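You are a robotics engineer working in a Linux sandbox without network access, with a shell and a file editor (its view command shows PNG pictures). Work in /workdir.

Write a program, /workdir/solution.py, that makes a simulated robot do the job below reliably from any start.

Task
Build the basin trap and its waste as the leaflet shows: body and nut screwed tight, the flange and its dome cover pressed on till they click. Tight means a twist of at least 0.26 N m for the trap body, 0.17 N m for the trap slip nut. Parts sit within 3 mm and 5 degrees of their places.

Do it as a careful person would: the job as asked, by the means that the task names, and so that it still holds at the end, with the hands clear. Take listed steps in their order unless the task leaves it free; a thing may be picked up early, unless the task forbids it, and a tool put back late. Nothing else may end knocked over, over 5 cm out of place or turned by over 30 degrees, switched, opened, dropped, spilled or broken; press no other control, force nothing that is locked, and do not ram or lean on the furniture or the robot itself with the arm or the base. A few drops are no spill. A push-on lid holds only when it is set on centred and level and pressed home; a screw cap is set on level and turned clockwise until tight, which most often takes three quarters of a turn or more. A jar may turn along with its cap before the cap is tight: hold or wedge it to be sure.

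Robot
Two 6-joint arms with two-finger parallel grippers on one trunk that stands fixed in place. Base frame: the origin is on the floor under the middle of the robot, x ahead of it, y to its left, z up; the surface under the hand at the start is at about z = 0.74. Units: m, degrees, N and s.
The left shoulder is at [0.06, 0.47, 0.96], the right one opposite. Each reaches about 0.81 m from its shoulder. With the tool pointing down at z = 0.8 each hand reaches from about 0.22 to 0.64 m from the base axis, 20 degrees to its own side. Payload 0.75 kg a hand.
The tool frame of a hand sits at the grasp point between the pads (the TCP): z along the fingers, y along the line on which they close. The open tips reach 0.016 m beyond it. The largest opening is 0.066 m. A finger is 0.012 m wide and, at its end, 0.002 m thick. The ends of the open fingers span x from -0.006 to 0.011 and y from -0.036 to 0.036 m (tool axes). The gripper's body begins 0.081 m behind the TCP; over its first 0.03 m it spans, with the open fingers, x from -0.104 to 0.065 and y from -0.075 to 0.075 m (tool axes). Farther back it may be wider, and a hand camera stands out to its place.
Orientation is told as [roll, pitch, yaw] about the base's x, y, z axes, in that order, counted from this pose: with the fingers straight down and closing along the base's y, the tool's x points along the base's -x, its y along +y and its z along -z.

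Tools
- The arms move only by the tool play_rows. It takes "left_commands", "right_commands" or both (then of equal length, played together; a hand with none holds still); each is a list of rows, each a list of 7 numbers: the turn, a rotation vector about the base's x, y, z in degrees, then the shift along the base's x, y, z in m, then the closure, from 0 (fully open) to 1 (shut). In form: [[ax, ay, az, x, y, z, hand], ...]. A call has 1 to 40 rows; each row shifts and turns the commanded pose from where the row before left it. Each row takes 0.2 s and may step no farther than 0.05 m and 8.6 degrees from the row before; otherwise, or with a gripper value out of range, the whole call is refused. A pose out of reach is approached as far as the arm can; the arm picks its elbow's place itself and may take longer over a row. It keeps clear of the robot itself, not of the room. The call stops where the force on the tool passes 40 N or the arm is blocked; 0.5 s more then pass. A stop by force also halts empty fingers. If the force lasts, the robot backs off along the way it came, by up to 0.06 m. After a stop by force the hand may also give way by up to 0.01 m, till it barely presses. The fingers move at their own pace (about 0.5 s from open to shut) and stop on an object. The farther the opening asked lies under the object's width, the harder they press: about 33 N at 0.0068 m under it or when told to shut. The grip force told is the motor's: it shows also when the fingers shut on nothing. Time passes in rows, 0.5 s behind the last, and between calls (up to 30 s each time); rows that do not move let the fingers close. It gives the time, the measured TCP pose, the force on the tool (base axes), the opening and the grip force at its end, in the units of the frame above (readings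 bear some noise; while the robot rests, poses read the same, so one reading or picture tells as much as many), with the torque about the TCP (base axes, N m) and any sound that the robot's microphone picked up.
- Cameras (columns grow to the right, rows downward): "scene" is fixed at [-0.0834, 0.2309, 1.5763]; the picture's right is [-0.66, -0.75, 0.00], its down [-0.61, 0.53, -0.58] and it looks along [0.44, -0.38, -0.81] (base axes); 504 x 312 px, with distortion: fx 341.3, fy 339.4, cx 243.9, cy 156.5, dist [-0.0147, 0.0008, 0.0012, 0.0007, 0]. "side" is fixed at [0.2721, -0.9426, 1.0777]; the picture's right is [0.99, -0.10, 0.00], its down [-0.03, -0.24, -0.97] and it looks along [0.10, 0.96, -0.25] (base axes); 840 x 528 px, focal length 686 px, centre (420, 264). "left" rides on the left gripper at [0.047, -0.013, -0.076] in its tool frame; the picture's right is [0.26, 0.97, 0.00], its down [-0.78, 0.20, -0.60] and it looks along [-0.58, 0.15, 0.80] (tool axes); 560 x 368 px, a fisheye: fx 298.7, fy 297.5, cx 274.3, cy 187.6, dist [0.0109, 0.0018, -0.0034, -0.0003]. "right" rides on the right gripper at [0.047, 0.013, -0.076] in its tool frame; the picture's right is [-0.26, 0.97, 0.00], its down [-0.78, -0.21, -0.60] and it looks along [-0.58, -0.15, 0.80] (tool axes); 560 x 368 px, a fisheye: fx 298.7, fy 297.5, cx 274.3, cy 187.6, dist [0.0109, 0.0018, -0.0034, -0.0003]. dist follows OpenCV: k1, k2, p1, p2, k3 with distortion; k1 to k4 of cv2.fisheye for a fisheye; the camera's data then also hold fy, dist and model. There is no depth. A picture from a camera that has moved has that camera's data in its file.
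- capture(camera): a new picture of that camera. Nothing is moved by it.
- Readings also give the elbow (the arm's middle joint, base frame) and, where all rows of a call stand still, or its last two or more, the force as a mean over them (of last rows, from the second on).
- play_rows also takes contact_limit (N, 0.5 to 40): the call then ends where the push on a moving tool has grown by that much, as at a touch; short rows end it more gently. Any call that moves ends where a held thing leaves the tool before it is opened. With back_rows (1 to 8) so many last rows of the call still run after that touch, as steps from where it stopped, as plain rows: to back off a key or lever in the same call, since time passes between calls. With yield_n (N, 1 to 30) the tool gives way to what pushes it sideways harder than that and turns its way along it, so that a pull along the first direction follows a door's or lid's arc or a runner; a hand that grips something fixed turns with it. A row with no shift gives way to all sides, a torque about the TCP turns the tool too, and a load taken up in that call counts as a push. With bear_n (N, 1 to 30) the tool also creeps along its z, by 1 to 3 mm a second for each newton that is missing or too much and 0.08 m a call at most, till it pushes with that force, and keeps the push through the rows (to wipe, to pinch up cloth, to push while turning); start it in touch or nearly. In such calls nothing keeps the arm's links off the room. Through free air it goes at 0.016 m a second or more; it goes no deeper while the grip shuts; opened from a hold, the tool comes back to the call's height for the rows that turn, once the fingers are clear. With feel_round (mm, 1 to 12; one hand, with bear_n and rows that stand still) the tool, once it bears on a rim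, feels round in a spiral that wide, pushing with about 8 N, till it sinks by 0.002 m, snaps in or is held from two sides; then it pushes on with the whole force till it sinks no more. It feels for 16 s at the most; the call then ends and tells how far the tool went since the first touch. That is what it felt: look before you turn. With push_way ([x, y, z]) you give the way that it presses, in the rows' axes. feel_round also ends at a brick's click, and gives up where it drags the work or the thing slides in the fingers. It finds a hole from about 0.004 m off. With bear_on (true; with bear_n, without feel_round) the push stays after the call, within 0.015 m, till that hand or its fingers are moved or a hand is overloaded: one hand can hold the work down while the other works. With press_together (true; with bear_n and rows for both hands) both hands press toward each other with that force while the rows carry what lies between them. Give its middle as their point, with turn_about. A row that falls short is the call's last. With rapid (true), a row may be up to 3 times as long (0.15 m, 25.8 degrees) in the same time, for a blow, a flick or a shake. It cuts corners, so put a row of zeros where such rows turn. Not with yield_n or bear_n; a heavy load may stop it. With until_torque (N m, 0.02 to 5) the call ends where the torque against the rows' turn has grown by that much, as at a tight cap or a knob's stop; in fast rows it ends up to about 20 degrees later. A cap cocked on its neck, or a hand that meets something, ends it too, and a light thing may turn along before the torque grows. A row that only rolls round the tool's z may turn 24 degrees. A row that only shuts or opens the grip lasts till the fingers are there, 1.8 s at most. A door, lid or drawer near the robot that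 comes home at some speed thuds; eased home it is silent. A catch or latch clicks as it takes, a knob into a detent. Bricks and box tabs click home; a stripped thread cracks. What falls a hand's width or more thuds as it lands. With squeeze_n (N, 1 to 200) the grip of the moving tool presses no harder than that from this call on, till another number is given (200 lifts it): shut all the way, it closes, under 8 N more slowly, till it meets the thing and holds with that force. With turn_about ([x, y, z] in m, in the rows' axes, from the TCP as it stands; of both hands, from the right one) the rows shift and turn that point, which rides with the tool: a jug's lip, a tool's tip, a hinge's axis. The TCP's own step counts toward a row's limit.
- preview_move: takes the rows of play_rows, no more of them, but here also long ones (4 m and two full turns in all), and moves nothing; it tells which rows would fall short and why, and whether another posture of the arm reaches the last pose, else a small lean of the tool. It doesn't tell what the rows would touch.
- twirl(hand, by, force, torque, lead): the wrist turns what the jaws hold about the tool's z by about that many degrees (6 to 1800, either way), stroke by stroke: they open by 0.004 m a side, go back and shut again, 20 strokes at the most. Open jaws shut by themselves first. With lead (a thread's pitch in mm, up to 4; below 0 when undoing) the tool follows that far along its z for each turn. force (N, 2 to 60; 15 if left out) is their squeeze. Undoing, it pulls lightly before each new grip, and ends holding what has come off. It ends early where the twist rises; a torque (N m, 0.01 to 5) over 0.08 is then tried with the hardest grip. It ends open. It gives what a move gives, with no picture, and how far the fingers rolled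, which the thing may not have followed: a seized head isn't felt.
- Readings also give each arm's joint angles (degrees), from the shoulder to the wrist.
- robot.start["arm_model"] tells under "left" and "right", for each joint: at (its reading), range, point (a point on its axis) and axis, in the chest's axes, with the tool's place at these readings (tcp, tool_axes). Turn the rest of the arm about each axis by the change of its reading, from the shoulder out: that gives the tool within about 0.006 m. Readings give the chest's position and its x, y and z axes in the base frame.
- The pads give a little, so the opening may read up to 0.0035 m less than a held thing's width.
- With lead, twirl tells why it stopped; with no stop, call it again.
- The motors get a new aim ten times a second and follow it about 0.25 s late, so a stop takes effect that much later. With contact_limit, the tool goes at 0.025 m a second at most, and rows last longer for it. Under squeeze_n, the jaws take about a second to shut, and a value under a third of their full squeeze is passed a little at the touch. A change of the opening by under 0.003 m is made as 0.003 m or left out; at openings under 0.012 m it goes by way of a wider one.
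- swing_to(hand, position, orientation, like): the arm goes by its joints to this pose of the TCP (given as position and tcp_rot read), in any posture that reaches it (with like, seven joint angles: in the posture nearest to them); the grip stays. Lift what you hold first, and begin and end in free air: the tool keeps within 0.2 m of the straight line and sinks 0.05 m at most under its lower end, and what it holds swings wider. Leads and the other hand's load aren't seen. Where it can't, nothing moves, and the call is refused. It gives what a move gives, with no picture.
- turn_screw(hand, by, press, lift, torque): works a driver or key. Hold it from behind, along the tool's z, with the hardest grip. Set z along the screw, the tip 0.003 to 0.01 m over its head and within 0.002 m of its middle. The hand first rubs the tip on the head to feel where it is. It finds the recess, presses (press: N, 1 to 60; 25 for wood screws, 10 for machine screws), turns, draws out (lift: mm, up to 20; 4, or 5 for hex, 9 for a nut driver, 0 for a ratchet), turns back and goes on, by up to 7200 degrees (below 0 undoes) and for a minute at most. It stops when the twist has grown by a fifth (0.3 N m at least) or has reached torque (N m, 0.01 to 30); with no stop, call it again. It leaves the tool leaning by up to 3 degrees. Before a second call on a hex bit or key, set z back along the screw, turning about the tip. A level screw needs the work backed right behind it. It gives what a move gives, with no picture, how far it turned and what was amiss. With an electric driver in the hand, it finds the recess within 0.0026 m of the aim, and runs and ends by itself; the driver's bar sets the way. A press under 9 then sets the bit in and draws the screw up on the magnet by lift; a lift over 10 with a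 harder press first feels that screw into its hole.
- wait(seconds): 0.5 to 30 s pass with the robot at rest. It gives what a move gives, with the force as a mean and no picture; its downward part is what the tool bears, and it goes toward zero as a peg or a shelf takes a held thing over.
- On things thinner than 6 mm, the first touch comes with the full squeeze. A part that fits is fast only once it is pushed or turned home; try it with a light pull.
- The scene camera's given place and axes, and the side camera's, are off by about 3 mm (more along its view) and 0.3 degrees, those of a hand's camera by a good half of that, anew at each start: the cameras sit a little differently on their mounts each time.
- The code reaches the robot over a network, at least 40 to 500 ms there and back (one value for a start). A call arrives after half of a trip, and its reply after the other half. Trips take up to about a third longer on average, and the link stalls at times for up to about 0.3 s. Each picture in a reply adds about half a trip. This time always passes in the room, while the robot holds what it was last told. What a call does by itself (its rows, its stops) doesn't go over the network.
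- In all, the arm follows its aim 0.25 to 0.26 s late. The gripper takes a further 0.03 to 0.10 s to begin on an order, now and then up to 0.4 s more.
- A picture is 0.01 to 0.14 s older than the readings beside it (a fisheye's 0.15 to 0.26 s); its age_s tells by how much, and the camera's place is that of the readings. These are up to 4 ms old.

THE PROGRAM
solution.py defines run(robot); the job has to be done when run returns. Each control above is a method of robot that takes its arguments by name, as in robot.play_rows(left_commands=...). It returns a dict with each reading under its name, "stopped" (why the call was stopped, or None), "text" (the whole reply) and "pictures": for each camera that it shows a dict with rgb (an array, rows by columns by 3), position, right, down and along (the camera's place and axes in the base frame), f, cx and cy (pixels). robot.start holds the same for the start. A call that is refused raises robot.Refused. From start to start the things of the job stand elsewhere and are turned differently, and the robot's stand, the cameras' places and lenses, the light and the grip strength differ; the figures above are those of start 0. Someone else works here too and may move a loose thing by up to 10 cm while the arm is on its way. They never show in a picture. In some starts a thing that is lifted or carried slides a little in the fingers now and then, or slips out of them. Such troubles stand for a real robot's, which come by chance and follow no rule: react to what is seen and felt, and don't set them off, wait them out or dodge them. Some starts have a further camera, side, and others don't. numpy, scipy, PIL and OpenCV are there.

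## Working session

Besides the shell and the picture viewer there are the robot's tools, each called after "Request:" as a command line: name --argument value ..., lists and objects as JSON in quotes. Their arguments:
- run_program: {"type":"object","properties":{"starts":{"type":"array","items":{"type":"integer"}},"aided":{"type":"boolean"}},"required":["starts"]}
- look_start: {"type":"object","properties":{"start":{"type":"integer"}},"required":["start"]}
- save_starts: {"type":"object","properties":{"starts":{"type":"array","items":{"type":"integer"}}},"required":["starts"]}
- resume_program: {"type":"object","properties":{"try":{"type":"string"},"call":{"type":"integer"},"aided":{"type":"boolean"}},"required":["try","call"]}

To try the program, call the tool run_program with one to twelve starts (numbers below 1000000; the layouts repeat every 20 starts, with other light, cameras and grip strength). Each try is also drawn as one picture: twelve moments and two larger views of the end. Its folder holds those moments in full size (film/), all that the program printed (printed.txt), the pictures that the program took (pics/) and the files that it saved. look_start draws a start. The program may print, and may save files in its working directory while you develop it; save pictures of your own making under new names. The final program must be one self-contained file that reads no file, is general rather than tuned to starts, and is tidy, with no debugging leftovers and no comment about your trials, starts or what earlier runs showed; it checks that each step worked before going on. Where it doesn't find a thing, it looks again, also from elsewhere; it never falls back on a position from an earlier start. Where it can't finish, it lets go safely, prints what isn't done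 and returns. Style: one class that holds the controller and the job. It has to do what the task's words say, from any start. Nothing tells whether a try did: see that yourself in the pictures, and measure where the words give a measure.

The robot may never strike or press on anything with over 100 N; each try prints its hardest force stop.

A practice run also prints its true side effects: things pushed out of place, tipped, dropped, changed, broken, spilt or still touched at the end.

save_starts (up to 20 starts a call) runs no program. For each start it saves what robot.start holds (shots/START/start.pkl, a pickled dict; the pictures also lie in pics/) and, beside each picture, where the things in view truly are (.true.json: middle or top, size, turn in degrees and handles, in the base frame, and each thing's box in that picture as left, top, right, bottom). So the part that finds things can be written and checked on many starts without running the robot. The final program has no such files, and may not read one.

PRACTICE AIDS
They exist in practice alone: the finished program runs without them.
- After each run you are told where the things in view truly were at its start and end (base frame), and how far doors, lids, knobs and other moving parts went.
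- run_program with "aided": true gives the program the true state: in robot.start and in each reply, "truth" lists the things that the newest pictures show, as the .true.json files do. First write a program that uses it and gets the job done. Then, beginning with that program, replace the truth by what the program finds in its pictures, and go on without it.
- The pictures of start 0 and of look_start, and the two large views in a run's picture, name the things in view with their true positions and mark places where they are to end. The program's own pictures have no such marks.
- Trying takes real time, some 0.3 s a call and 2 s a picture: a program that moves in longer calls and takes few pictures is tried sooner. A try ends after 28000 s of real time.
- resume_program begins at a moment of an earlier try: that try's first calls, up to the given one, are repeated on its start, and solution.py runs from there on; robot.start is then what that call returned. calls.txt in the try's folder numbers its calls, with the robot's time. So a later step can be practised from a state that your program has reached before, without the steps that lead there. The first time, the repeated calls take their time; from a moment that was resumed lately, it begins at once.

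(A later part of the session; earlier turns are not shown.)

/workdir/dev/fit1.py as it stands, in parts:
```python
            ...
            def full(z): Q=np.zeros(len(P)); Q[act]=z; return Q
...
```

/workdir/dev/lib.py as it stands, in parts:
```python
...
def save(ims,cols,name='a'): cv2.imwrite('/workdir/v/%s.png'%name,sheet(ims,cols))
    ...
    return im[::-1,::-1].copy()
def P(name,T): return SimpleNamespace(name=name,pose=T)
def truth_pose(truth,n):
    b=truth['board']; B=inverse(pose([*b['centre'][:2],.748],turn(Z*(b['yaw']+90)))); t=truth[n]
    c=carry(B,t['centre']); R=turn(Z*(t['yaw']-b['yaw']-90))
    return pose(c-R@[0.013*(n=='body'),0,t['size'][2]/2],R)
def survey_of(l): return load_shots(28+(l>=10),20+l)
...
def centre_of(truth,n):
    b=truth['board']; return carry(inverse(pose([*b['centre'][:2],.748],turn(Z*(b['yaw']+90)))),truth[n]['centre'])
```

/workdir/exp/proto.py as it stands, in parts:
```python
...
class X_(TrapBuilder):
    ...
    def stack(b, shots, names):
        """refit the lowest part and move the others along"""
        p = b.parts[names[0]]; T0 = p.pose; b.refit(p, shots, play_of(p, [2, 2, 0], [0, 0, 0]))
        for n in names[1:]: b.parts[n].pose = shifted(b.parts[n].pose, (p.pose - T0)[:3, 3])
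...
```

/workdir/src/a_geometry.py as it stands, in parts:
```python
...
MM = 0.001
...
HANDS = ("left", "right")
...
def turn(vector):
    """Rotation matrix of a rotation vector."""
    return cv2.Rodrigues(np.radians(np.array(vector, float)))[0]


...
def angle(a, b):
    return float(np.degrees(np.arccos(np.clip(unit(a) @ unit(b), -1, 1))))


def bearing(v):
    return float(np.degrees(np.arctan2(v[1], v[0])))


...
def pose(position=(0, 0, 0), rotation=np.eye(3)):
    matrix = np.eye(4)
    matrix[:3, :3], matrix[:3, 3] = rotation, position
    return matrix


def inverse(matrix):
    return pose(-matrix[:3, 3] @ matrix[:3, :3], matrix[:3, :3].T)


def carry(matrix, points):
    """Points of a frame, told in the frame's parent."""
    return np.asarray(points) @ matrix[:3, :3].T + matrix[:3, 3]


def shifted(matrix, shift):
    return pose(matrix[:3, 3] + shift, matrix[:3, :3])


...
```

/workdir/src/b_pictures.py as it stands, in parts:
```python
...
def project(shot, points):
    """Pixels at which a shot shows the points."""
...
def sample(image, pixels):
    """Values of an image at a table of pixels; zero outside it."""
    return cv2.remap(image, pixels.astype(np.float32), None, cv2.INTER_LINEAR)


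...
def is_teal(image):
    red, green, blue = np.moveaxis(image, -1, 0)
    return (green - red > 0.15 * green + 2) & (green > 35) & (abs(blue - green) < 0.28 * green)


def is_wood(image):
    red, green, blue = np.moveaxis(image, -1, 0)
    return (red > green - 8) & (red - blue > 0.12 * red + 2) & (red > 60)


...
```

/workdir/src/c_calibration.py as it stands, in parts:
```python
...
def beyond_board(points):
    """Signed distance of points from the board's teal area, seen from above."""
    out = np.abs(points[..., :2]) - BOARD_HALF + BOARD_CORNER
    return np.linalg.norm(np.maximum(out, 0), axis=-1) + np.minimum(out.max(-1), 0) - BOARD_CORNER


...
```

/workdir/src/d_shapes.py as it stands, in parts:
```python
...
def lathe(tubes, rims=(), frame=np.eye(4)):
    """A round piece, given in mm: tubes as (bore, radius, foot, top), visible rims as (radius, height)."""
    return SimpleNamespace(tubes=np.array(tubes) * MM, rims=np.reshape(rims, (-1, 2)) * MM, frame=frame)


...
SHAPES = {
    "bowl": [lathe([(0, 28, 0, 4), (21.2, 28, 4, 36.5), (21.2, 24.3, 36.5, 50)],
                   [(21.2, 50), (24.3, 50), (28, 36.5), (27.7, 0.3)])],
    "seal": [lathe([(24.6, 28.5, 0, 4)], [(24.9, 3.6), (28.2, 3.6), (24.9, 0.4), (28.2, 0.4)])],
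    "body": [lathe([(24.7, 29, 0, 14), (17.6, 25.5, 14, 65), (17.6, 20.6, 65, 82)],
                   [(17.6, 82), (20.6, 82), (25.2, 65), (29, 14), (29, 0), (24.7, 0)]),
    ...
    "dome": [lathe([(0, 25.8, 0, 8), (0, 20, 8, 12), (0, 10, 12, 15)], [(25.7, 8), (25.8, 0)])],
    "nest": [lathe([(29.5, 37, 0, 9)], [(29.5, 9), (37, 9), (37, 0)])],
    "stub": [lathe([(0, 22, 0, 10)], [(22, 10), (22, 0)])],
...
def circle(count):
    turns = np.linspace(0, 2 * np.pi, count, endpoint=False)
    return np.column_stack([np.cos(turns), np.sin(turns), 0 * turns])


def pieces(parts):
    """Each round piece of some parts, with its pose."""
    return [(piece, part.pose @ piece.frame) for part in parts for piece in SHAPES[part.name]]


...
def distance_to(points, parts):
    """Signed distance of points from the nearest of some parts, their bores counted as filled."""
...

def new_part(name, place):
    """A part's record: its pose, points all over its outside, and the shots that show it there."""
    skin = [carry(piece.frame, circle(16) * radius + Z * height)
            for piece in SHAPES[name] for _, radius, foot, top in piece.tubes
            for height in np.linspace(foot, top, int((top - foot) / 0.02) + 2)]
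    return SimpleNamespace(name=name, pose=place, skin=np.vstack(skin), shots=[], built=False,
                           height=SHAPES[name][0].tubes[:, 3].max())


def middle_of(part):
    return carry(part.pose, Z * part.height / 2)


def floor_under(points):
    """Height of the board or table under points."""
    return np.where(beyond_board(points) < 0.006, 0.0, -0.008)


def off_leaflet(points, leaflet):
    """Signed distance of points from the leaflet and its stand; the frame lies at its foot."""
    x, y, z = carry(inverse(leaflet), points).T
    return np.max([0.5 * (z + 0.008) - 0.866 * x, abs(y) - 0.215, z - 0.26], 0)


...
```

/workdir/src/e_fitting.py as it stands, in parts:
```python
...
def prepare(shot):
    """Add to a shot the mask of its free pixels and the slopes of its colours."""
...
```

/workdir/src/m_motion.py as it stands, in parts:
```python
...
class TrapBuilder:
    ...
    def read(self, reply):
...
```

View /workdir/v/a.png

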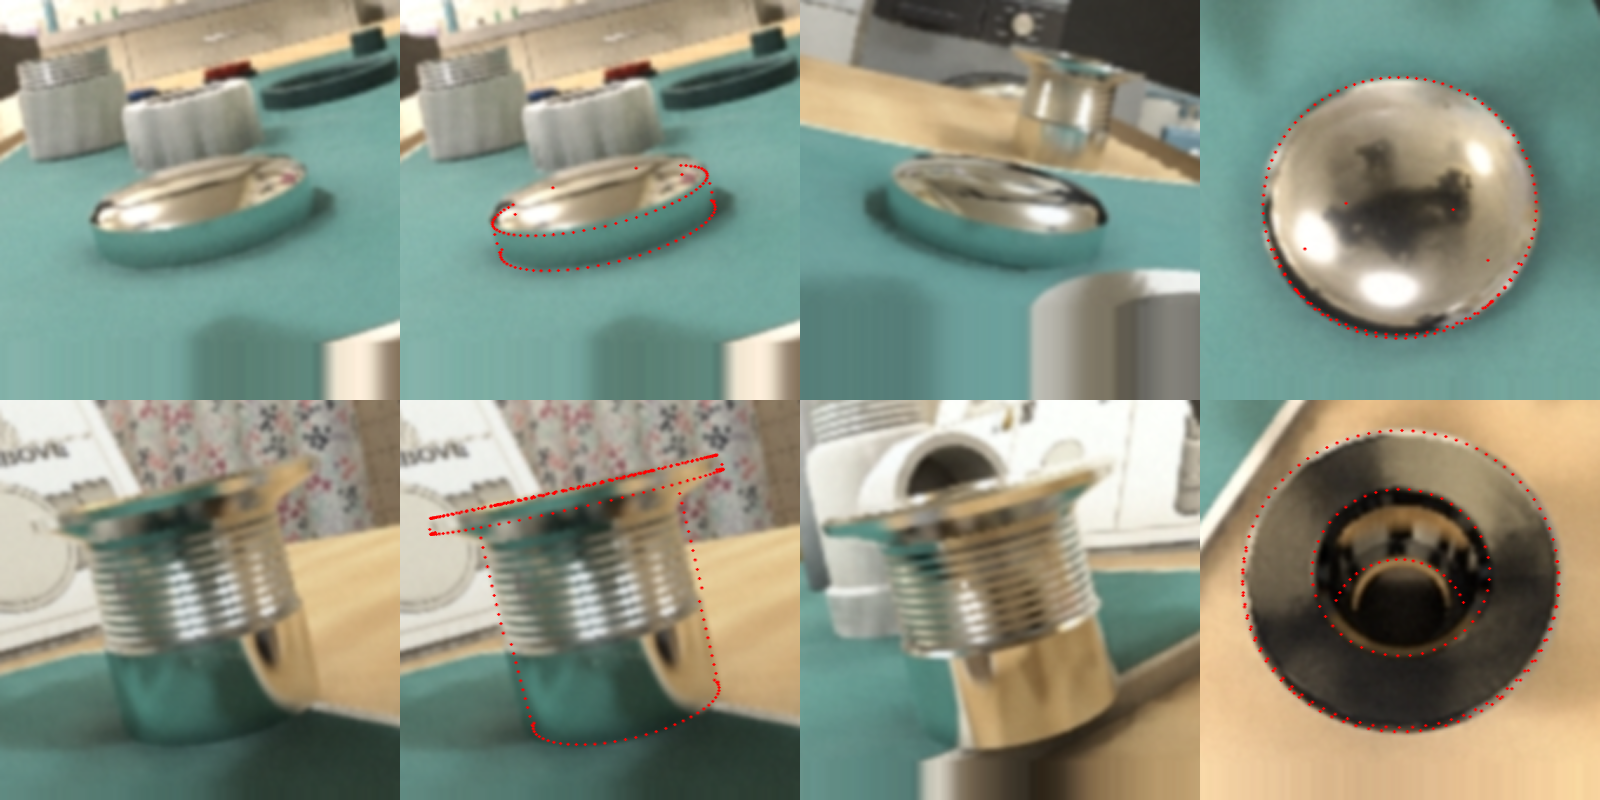

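```bash
cd /workdir && python - <<'EOF'
p='src/d_shapes.py'; s=open(p).read()
a=s.index('    "bowl": [lathe'); b=s.index('    "nest": [lathe')
s=s[:a]+'''    "bowl": [lathe([(0, 28.2, 0, 4), (21.1, 28.2, 4, 36.5), (21.1, 24.5, 36.5, 50)],
                   [(21.1, 50), (24.6, 49.9), (28.1, 36.5), (27.9, 0.7)])],
    "seal": [lathe([(24.7, 28.6, 0, 4)], [(24.9, 3.8), (28.5, 3.4), (24.8, 0.5), (28.3, 0.4)])],
    "body": [lathe([(24.7, 29.2, 0, 15), (17.6, 25.9, 15, 64), (17.6, 23.3, 64, 67), (17.6, 20.3, 67, 82)],
                   [(17.6, 81.9), (20.5, 81.9), (20, 68.3), (29.1, 15), (29.2, 0.3), (24.7, 0)]),
             lathe([(14.5, 17.9, 18, 39), (15.2, 21.6, 39, 55.5)], [(21.1, 39), (20.4, 55.4), (15.2, 55.6)],
                   pose([0, 0, 0.042], turn(Y * 90)))],
    "pipe": [lathe([(13.7, 16, 0, 105)], [(13.7, 105), (16, 105), (13.7, 0), (16, 0)])],
    "washer": [lathe([(16.2, 19.3, 0, 3.5), (16.2, 20, 3.5, 7)], [(16.1, 7), (20.1, 6.8), (16.2, 0.3), (19, 0.2)])],
    "ring": [lathe([(16.3, 20.3, 0, 3)], [(16.3, 3), (20.3, 2.8), (16.3, 0), (20.3, 0.2)])],
    "nut": [lathe([(21, 25.5, 0, 21), (16.4, 24.4, 21, 24)], [(16.4, 24), (24.2, 24), (25.5, 0), (21, 0)])],
    "flange": [lathe([(16.3, 18.8, 0, 18), (13.7, 20, 18, 43), (15.9, 29.2, 43, 46)],
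                     [(28.4, 45.9), (16, 46), (13.7, 43.2), (29, 43.2), (20.2, 18.3), (18.8, 0), (16.3, 0)])],
    "basket": [lathe([(0, 13, 0, 2), (11.6, 13, 2, 14), (0, 5.8, 2, 38)], [(13, 0.6), (13, 14), (11.6, 14), (5.5, 38.1)])],
    "dome": [lathe([(0, 25.9, 0, 8.3), (0, 20, 8.3, 12), (0, 10, 12, 15)], [(25.9, 8.3), (25.8, 0)])],
'''+s[b:]
open(p,'w').write(s)
EOF
cat > dev/col.py <<'EOF'
exec(open('/workdir/dev/lib.py').read())
def chroma(im): l=np.log(im+8); return np.stack([l[...,0]-l[...,1],l[...,2]-l[...,1],l[...,1]],-1)
names=['bowl','nut','pipe','seal','washer','ring','basket','dome','flange']; rows=[]; px={n:[] for n in names+['teal','wood','nest']}
for l in range(20):
    S=survey_of(l); tr=S[-1].truth
    for h in HANDS:
        ss=[s for s in S if s.hand==h]; acc={n:[] for n in px}
        for s in ss:
            C=chroma(s.image); g=np.stack(np.meshgrid(np.arange(-.2,.17,.005),np.arange(-.4,.4,.005),[0.]),-1)[:,:,0]; uv=project(s,g); ok=sample(s.free,uv)>0; im=sample(s.image,uv); c=sample(C,uv)
            acc['teal'].append(c[ok&(beyond_board(g)<-.005)&is_teal(im)]); acc['wood'].append(c[ok&(beyond_board(g)>.015)&is_wood(im)])
            for n in names+['nest']:
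                if n!='nest' and tr[n]['tilt']>5: continue
                T=pose([.025,0,0]) if n=='nest' else truth_pose(tr,n); r,z=dict(bowl=(26,25),nut=(22,20),pipe=(8,60),seal=(26.6,2),washer=(18,5),ring=(18.3,2),basket=(4,15),dome=(14,12),flange=(22,45),nest=(33,6))[n]
                if np.linalg.norm(T[:3,3]-s.camera[:3,3])>.4: continue
                uv=project(s,carry(T,circle(24)*r*MM+Z*z*MM)[None]); acc[n].append(sample(C,uv)[sample(s.free,uv)>0])
        acc={n:np.vstack(v) for n,v in acc.items() if v}; t,w=np.median(acc['teal'],0),np.median(acc['wood'],0); rows.append(np.r_[t,w,w-t])
        for n,v in acc.items(): px[n].append((v-(t+w)/2)[::40 if n in('teal','wood') else 1])
rows=np.array(rows); print('teal wood diff\n',np.percentile(rows,[0,50,100],axis=0))
im=np.full((700,900,3),30,np.uint8); cols=dict(teal=(140,140,0),wood=(60,130,200),bowl=(255,255,255),nut=(200,200,200),pipe=(255,150,120),seal=(0,255,0),washer=(0,0,255),ring=(255,50,0),basket=(0,255,255),dome=(255,0,255),flange=(160,0,160),nest=(0,120,0))
for n in cols:
    v=np.vstack(px[n]); print(n,np.percentile(v,[10,50,90],axis=0).T.round(2).tolist())
    for u in v[::max(1,len(v)//1200)]: cv2.circle(im,(int(330+u[0]*330),int(380-u[1]*330)),1,cols[n],-1)
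cv2.imwrite('/workdir/v/a.png',im)
EOF
python dev/col.py
```

```text
teal wood diff
 [[-0.41 -0.08  4.82  0.1  -0.32  4.93  0.45 -0.27  0.08]
 [-0.35 -0.02  5.02  0.16 -0.27  5.22  0.52 -0.24  0.21]
 [-0.29  0.04  5.23  0.23 -0.2   5.44  0.54 -0.23  0.28]]
teal [[-0.29, -0.26, -0.2], [0.1, 0.12, 0.14], [-0.42, -0.1, 0.03]]
wood [[0.2, 0.26, 0.29], [-0.18, -0.12, -0.07], [-0.25, 0.1, 0.24]]
bowl [[0.05, 0.11, 0.14], [0.08, 0.12, 0.14], [-0.45, -0.05, 0.25]]
nut [[0.09, 0.11, 0.14], [0.08, 0.12, 0.15], [0.06, 0.28, 0.43]]
pipe [[0.1, 0.14, 0.17], [0.04, 0.09, 0.15], [-0.56, -0.23, 0.05]]
seal [[-0.14, -0.03, 0.03], [0.12, 0.15, 0.17], [-1.26, -0.93, -0.73]]
washer [[0.83, 0.94, 1.07], [0.01, 0.04, 0.07], [-1.06, -0.78, -0.57]]
ring [[-0.43, -0.37, -0.27], [0.45, 0.53, 0.57], [-0.43, -0.23, -0.08]]
basket [[0.31, 0.35, 0.39], [-1.22, -1.05, -0.89], [-0.59, -0.24, 0.03]]
dome [[0.13, 0.16, 0.19], [-0.04, 0.02, 0.1], [-0.43, -0.17, 0.2]]
flange [[0.13, 0.17, 0.19], [-0.06, -0.0, 0.06], [-0.42, -0.18, 0.14]]
nest [[-0.18, -0.14, -0.09], [0.09, 0.12, 0.14], [-0.94, -0.65, -0.45]]
```

View /workdir/v/a.png

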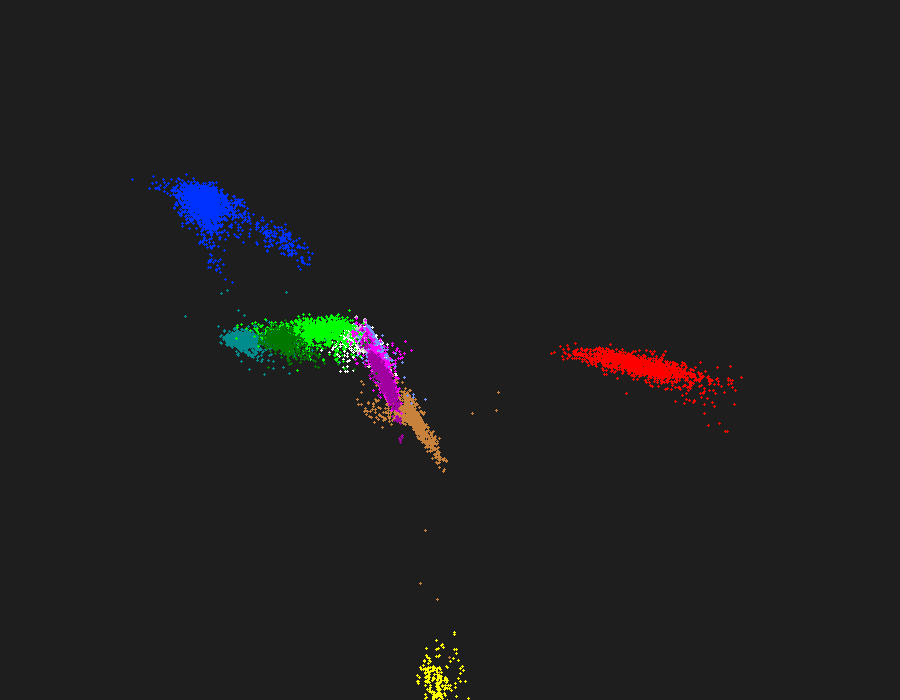

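```bash
cd /workdir && python - <<'EOF'
p='src/d_shapes.py'; s=open(p).read()
s=s.replace("for part in parts for piece in SHAPES[part.name]]","for part in parts for piece in part.pieces]")
a=s.index('def new_part('); b=s.index('def middle_of')
s=s[:a]+'''def new_part(name, place=np.eye(4), shape=None):
    """A part's record: its pose, its round pieces and points all over its outside."""
    shape = shape or SHAPES[name]
    skin = [carry(piece.frame, circle(16) * radius + Z * height)
            for piece in shape for _, radius, foot, top in piece.tubes
            for height in np.linspace(foot, top, int((top - foot) / 0.02) + 2)]
    return SimpleNamespace(name=name, pose=place, pieces=shape, skin=np.vstack(skin),
                           height=shape[0].tubes[:, 3].max())


def joined(parts):
    """Several parts taken as one, in the frame of the first."""
    first = parts[0]
    return new_part(first.name, first.pose, [
        SimpleNamespace(tubes=piece.tubes, rims=piece.rims, frame=inverse(first.pose) @ frame)
        for piece, frame in pieces(parts)])


def move_along(parts, place):
    """Give the first of some parts a new pose, and take the others with it."""
    change = place @ inverse(parts[0].pose)
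    for part in parts:
        part.pose = change @ part.pose


'''+s[b:]
open(p,'w').write(s)
p='dev/lib.py'; s=open(p).read()
s=s.replace("def P(name,T): return SimpleNamespace(name=name,pose=T)","def P(name,T): return new_part(name,T)")
open(p,'w').write(s)
EOF
cat > src/f_finding.py <<'EOF'


# ------------------------------------------------------------------ finding things on the table

GREY, BLACK, RED, BLUE, YELLOW, WOOD = range(6)
HUES = {"seal": BLACK, "washer": RED, "ring": BLUE, "basket": YELLOW}
# How far a part's axis is tipped when it lies on its side.
LYING = {"bowl": 90, "body": 94, "pipe": 90, "nut": 90, "flange": 78, "basket": 100}
CELL = 0.004
FIELD = np.stack(np.meshgrid(np.arange(-0.28, 0.34, CELL), np.arange(-0.54, 0.54, CELL),
                             np.arange(0.002, 0.116, CELL), indexing="ij"), -1)


def tints(image):
    """Red and blue against green, and brightness, all as logarithms."""
    red, green, blue = np.moveaxis(np.log(image + 8), -1, 0)
    return np.stack([red - green, blue - green, green], -1)


def white_balance(shots):
    """What tints a camera gives to a middle grey, judged by the board and the table."""
    spots = FIELD[::3, ::3, 0]
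    colours = np.vstack([sample(shot.image, project(shot, spots)) for shot in shots])
    out = np.vstack([beyond_board(spots)] * len(shots))
    teal = np.median(tints(colours[is_teal(colours) & (out < 0)]), 0)
    wood = np.median(tints(colours[is_wood(colours) & (out > 0.01) & (out < 0.12)]), 0)
    return (teal + wood) / 2 + [0.11, 0.12, 0]


def hues_of(shot):
    """How much each pixel looks like each hue, from 0 to 1."""
    red, blue, light = np.moveaxis(tints(shot.image) - shot.balance, -1, 0)

    def above(value, limit, width):
        return np.clip(0.5 + (value - limit) / width, 0, 1)

    plain = above(red, -0.2, 0.1) * above(-red, -0.3, 0.1)
    pale = plain * above(blue, -0.17, 0.08) * above(-blue, -0.2, 0.1)
    return np.stack([pale, pale * above(-light, 0.6, 0.3), above(red - abs(blue), 0.3, 0.3), above(blue, 0.2, 0.15),
                     above(-blue, 0.7, 0.3), plain * above(-blue, 0.17, 0.08)], -1).astype(np.float32)


def hues_at(points, shots):
    """The mean hues that the shots show at a table of points."""
    total, count = 0, 0.3
    for shot in shots:
        pixels = project(shot, points).astype(np.float32)
        free = sample(shot.free, pixels)[..., None]
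        total, count = total + free * sample(hues_of(shot), pixels), count + free
    return total / count


def find_leaflet(shots):
    """Pose of the middle of the leaflet's foot: paper lies inside its outline, wood before and beside it."""
    slope = np.array([0.5, 0, 0.866])
    rims = [(Y * y, slope, -X) for y in np.linspace(-0.2, 0.2, 9)]
    rims += [(side * 0.21 * Y + slope * up, -side * Y, side * Y) for side in (-1, 1) for up in (0.01, 0.03, 0.06)]
    paper, bare = (np.array([rim[0] - 0.008 * Z + reach * rim[way] for rim in rims for reach in (0.005, 0.02)])
                   for way in (1, 2))
    rng, best = np.random.default_rng(0), np.array([0.22, 0, 0])
    for scale in (1, 0.3, 0.1):
        tries = best + scale * rng.uniform(-1, 1, (1000, 3)) * [0.07, 0.25, 14]
        poses = [pose([x, y, 0], turn(Z * yaw)) for x, y, yaw in tries]
        grey = hues_at(np.array([carry(place, np.vstack([paper, bare])) for place in poses]), shots)[..., GREY]
        choice = np.argmax(grey[:, :len(paper)].mean(1) - grey[:, len(paper):].mean(1))
        best = tries[choice]
    return poses[choice]


def rested(part, rotation):
    """The pose in which a part so turned rests on the level zero, with its middle over the origin."""
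    middle = rotation[:, 2] * part.height / 2
    return pose([-middle[0], -middle[1], -(part.skin @ rotation[2]).min()], rotation)


def stances(part):
    """The poses in which a part may stand or lie."""
    spouted = len(part.pieces) > 1
    turns = [turn(Z * yaw) for yaw in range(0, 360, 15)]
    rotations = (turns if spouted else turns[:1]) + [turn(X * 180)] * (part.name in ("bowl", "nut", "flange", "dome"))
    if part.name in LYING:
        tips = [LYING[part.name], -LYING[part.name]][:1 + spouted]
        rotations += [yaw @ turn(X * tip) for tip in tips for yaw in turns]
    poses = [rested(part, rotation) for rotation in rotations]
    return poses + [shifted(poses[0], Z * 0.007)] * (part.height < 0.01)


def guesses(part, poses, volume, open_cells, count):
    """The best few of a part's poses anywhere on the field: its hue fills it, and ends round it."""
    filled = volume[..., HUES.get(part.name, GREY)]
    cells = np.argwhere(open_cells & (cv2.dilate(filled[..., 2:8].max(-1), np.ones((7, 7))) > 0.4))
    strides = np.array([filled[0].size, filled.shape[2], 1])
    cloud = np.random.default_rng(0).uniform(part.skin.min(0) - 0.01, part.skin.max(0) + 0.01, (6000, 3))
    depth = distance_to(cloud, [new_part(part.name, shape=part.pieces)])
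    inside, outside = cloud[(depth < 0) & solid(cloud, part)][:120], cloud[(depth > 0.004) & (depth < 0.009)][:120]
    table = filled.ravel()
    scores = np.zeros((len(poses), len(cells)))
    for row, place in zip(scores, poses):
        for points, sign in ((inside, 1), (outside, -0.8)):
            steps = np.rint((carry(place, points) - FIELD[0, 0, 0] * Z) / CELL).astype(int)
            steps = steps[(steps[:, 2] >= 0) & (steps[:, 2] < filled.shape[2])]
            row += sign * table.take((cells @ strides[:2])[:, None] + steps @ strides, mode="clip").mean(1)
    found, marks = [], np.array([place[:3, :3] @ [0.5 * (len(part.pieces) > 1), 0, 1] for place in poses])
    spots = FIELD[cells[:, 0], cells[:, 1], 0] * [1, 1, 0]
    while len(found) < count and scores.size and scores.max() > 0.05:
        row, cell = np.unravel_index(scores.argmax(), scores.shape)
        found.append((scores[row, cell], shifted(poses[row], spots[cell] + Z * floor_under(spots[cell]))))
        alike = np.linalg.norm(marks - marks[row], axis=1) < 0.6
        scores[np.ix_(alike, np.linalg.norm(spots - spots[cell], axis=1) < 0.025)] = -1
    return found
EOF
python - <<'EOF'
p='/workdir/src/d_shapes.py'; s=open(p).read()
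s=s.replace('''def new_part(''','''def solid(points, part):
    """Which points, told in a part's own frame, lie in its walls."""
    result = np.zeros(len(points), bool)
    for piece in part.pieces:
        x, y, z = carry(inverse(piece.frame), points).T
        bore, radius, foot, top = piece.tubes.T[..., None]
        result |= ((np.hypot(x, y) > bore) & (np.hypot(x, y) < radius) & (z > foot) & (z < top)).any(0)
    return result


def new_part(''')
open(p,'w').write(s)
EOF
cat > dev/det0.py <<'EOF'
exec(open('/workdir/dev/lib.py').read())
NAMES=['bowl','seal','body','pipe','washer','ring','nut','flange','basket','dome']
def load(l):
    S=survey_of(l)
    for s in S: prepare(s)
    for h in HANDS:
        bal=white_balance([s for s in S if s.hand==h])
        for s in S:
            if s.hand==h: s.balance=bal
    return S
if __name__=='__main__':
  ims=[]
  for l in map(int,sys.argv[1:]):
    S=load(l); tr=S[-1].truth; t=time.time(); Lf=find_leaflet(S)
    if 'leaflet' in tr: print('leaflet',Lf[:2,3]*1e3,round(bearing(Lf[:3,0]),1),'true',(centre_of(tr,'leaflet')[:2]-.0965*Lf[:2,0])*1e3,tr['leaflet']['yaw']-tr['board']['yaw'],round(time.time()-t,1))
    t=time.time(); pts=FIELD+Z*floor_under(FIELD)[...,None]; V=hues_at(pts.reshape(len(pts),-1,3),S).reshape(*pts.shape[:3],-1); print('vol',round(time.time()-t,1))
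    op=off_leaflet(FIELD[:,:,3].reshape(-1,3),Lf).reshape(FIELD.shape[:2])>.005
    ims+=[cv2.resize((np.clip(V[::-1,::-1,k,[WOOD,GREY,GREY]]*[.5,1,1]*(.5+.5*op[::-1,::-1,None]),0,1)*255).astype(np.uint8),None,fx=2,fy=2) for k in (0,3,7)]
    for n in NAMES:
        p=new_part(n); t=time.time(); G=guesses(p,stances(p),V,op,5); c=centre_of(tr,n)
        print(n,tr[n]['tilt'],[(round(float(s),2),int(np.linalg.norm(carry(T,[.013*(n=='body'),0,p.height/2])-c)*1e3),int(angle(T[:3,2],Z))) for s,T in G],round(time.time()-t,1))
  save(ims,3)
EOF
python dev/det0.py 1 9 12
```

```text
leaflet [195.27  26.49] 4.7 true [194.82  26.14] 4.0 0.8
vol 1.5Traceback (most recent call last):
  File "/workdir/dev/det0.py", line 20, in <module>
    p=new_part(n); t=time.time(); G=guesses(p,stances(p),V,op,5); c=centre_of(tr,n)
                                              ~~~~~~~^^^
  File "<string>", line 684, in stances
TypeError: can't multiply sequence by non-int of type 'numpy.bool'
```

View /workdir/v/a.png

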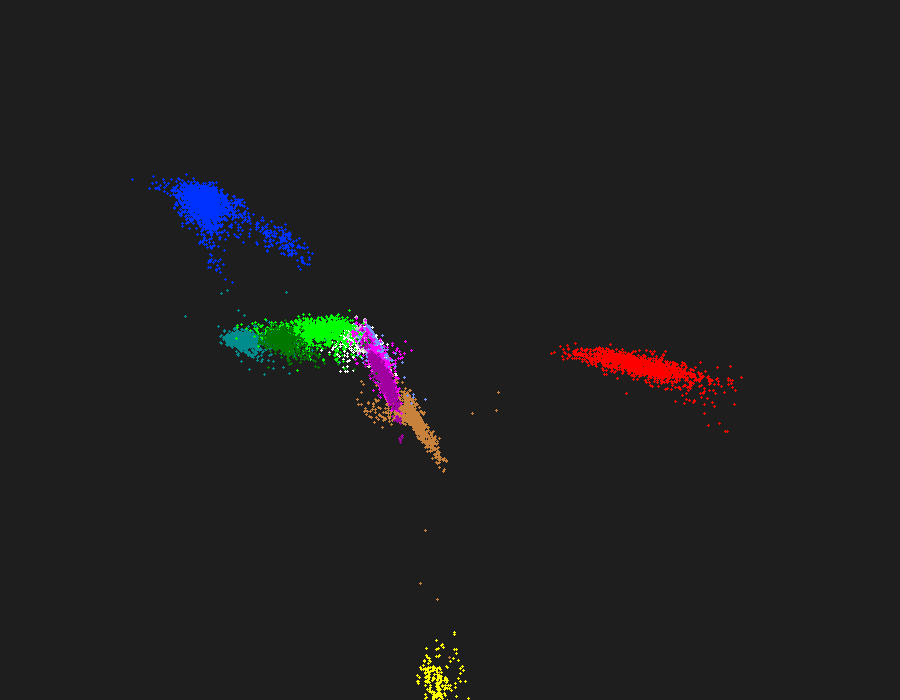

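```bash
cd /workdir && sed -i 's/\* (part.height < 0.01)$/* int(part.height < 0.01)/' src/f_finding.py && python dev/det0.py 1 9 12
```

```text
leaflet [195.27  26.49] 4.7 true [194.82  26.14] 4.0 0.7
vol 1.5
bowl 0 [(0.56, 3, 90), (0.55, 2, 179), (0.54, 4, 90), (0.54, 3, 90), (0.53, 4, 90)] 0.6
seal 0 [(0.21, 416, 0), (0.2, 671, 0), (0.18, 475, 0), (0.18, 661, 0), (0.17, 374, 0)] 0.0
body 94 [(0.52, 221, 93), (0.51, 3, 93), (0.5, 209, 93), (0.5, 213, 93), (0.49, 226, 93)] 1.7
pipe 0 [(0.39, 139, 90), (0.39, 524, 90), (0.39, 524, 90), (0.39, 521, 90), (0.39, 520, 90)] 0.5
washer 0 [(0.56, 2, 0), (0.29, 28, 0), (0.12, 33, 0), (0.12, 31, 0), (0.11, 31, 0)] 0.0
ring 0 [(0.52, 2, 0), (0.25, 31, 0), (0.15, 33, 0), (0.13, 27, 0), (0.12, 33, 0)] 0.0
nut 0 [(0.62, 0, 0), (0.59, 0, 179), (0.48, 133, 179), (0.45, 192, 90), (0.45, 133, 0)] 0.5
flange 78 [(0.48, 195, 179), (0.46, 146, 179), (0.45, 199, 78), (0.43, 198, 78), (0.43, 354, 78)] 0.6
basket 0 [(0.56, 3, 0), (0.5, 12, 99), (0.47, 9, 99), (0.43, 12, 99), (0.43, 11, 99)] 0.0
dome 10 [(0.53, 4, 179), (0.46, 8, 0), (0.41, 135, 179), (0.39, 265, 179), (0.37, 331, 179)] 0.1
leaflet [227.26 -47.16] -3.4 true [230.33 -47.46] -3.0 0.5
vol 1.3
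bowl 0 [(0.53, 3, 90), (0.51, 1, 179), (0.51, 4, 90), (0.51, 3, 90), (0.5, 4, 90)] 0.6
seal 0 [(0.19, 684, 0), (0.18, 218, 0), (0.17, 443, 0), (0.17, 177, 0), (0.17, 388, 0)] 0.0
body 94 [(0.51, 132, 93), (0.49, 141, 93), (0.48, 132, 93), (0.48, 134, 93), (0.47, 137, 93)] 1.8
pipe 90 [(0.5, 4, 90), (0.49, 1, 90), (0.45, 29, 90), (0.43, 25, 90), (0.42, 814, 90)] 0.5
washer 0 [(0.57, 1, 0), (0.26, 28, 0), (0.13, 32, 0), (0.13, 28, 0), (0.11, 29, 0)] 0.0
ring 0 [(0.48, 1, 0), (0.18, 32, 0), (0.15, 28, 0), (0.14, 27, 0), (0.13, 30, 0)] 0.0
nut 0 [(0.53, 1, 179), (0.52, 1, 0), (0.45, 135, 179), (0.43, 402, 90), (0.43, 336, 90)] 0.5
flange 0 [(0.43, 254, 179), (0.43, 520, 179), (0.42, 259, 78), (0.42, 555, 179), (0.41, 250, 78)] 0.6
basket 0 [(0.52, 2, 0), (0.48, 13, 99), (0.45, 14, 99), (0.44, 13, 99), (0.44, 9, 99)] 0.0
dome 17 [(0.53, 7, 179), (0.48, 7, 0), (0.37, 214, 179), (0.35, 221, 0), (0.34, 144, 179)] 0.0
leaflet [203.1  -59.93] -1.8 true [204.55 -61.95] -2.0 0.4
vol 1.2
bowl 0 [(0.55, 3, 90), (0.54, 0, 179), (0.54, 5, 90), (0.54, 5, 90), (0.52, 0, 0)] 0.6
seal 0 [(0.29, 247, 0), (0.28, 219, 0), (0.27, 225, 0), (0.27, 203, 0), (0.27, 297, 0)] 0.0
body 94 [(0.52, 172, 93), (0.51, 168, 93), (0.5, 177, 93), (0.5, 184, 0), (0.48, 170, 93)] 1.7
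pipe 0 [(0.5, 3, 0), (0.44, 276, 90), (0.41, 277, 90), (0.41, 384, 0), (0.41, 261, 90)] 0.5
washer 0 [(0.56, 2, 0), (0.21, 28, 0), (0.14, 33, 0), (0.14, 31, 0), (0.11, 27, 0)] 0.0
ring 0 [(0.54, 2, 0), (0.17, 27, 0), (0.15, 33, 0), (0.14, 29, 0), (0.13, 31, 0)] 0.0
nut 0 [(0.58, 0, 0), (0.56, 0, 179), (0.45, 104, 90), (0.45, 304, 179), (0.45, 397, 90)] 0.5
flange 0 [(0.52, 258, 179), (0.44, 202, 179), (0.43, 618, 78), (0.43, 346, 78), (0.42, 266, 78)] 0.6
basket 0 [(0.56, 4, 0), (0.49, 12, 99), (0.46, 15, 99), (0.45, 12, 99), (0.44, 10, 99)] 0.0
dome 11 [(0.54, 5, 179), (0.51, 7, 0), (0.42, 720, 0), (0.42, 431, 0), (0.4, 688, 0)] 0.1
```

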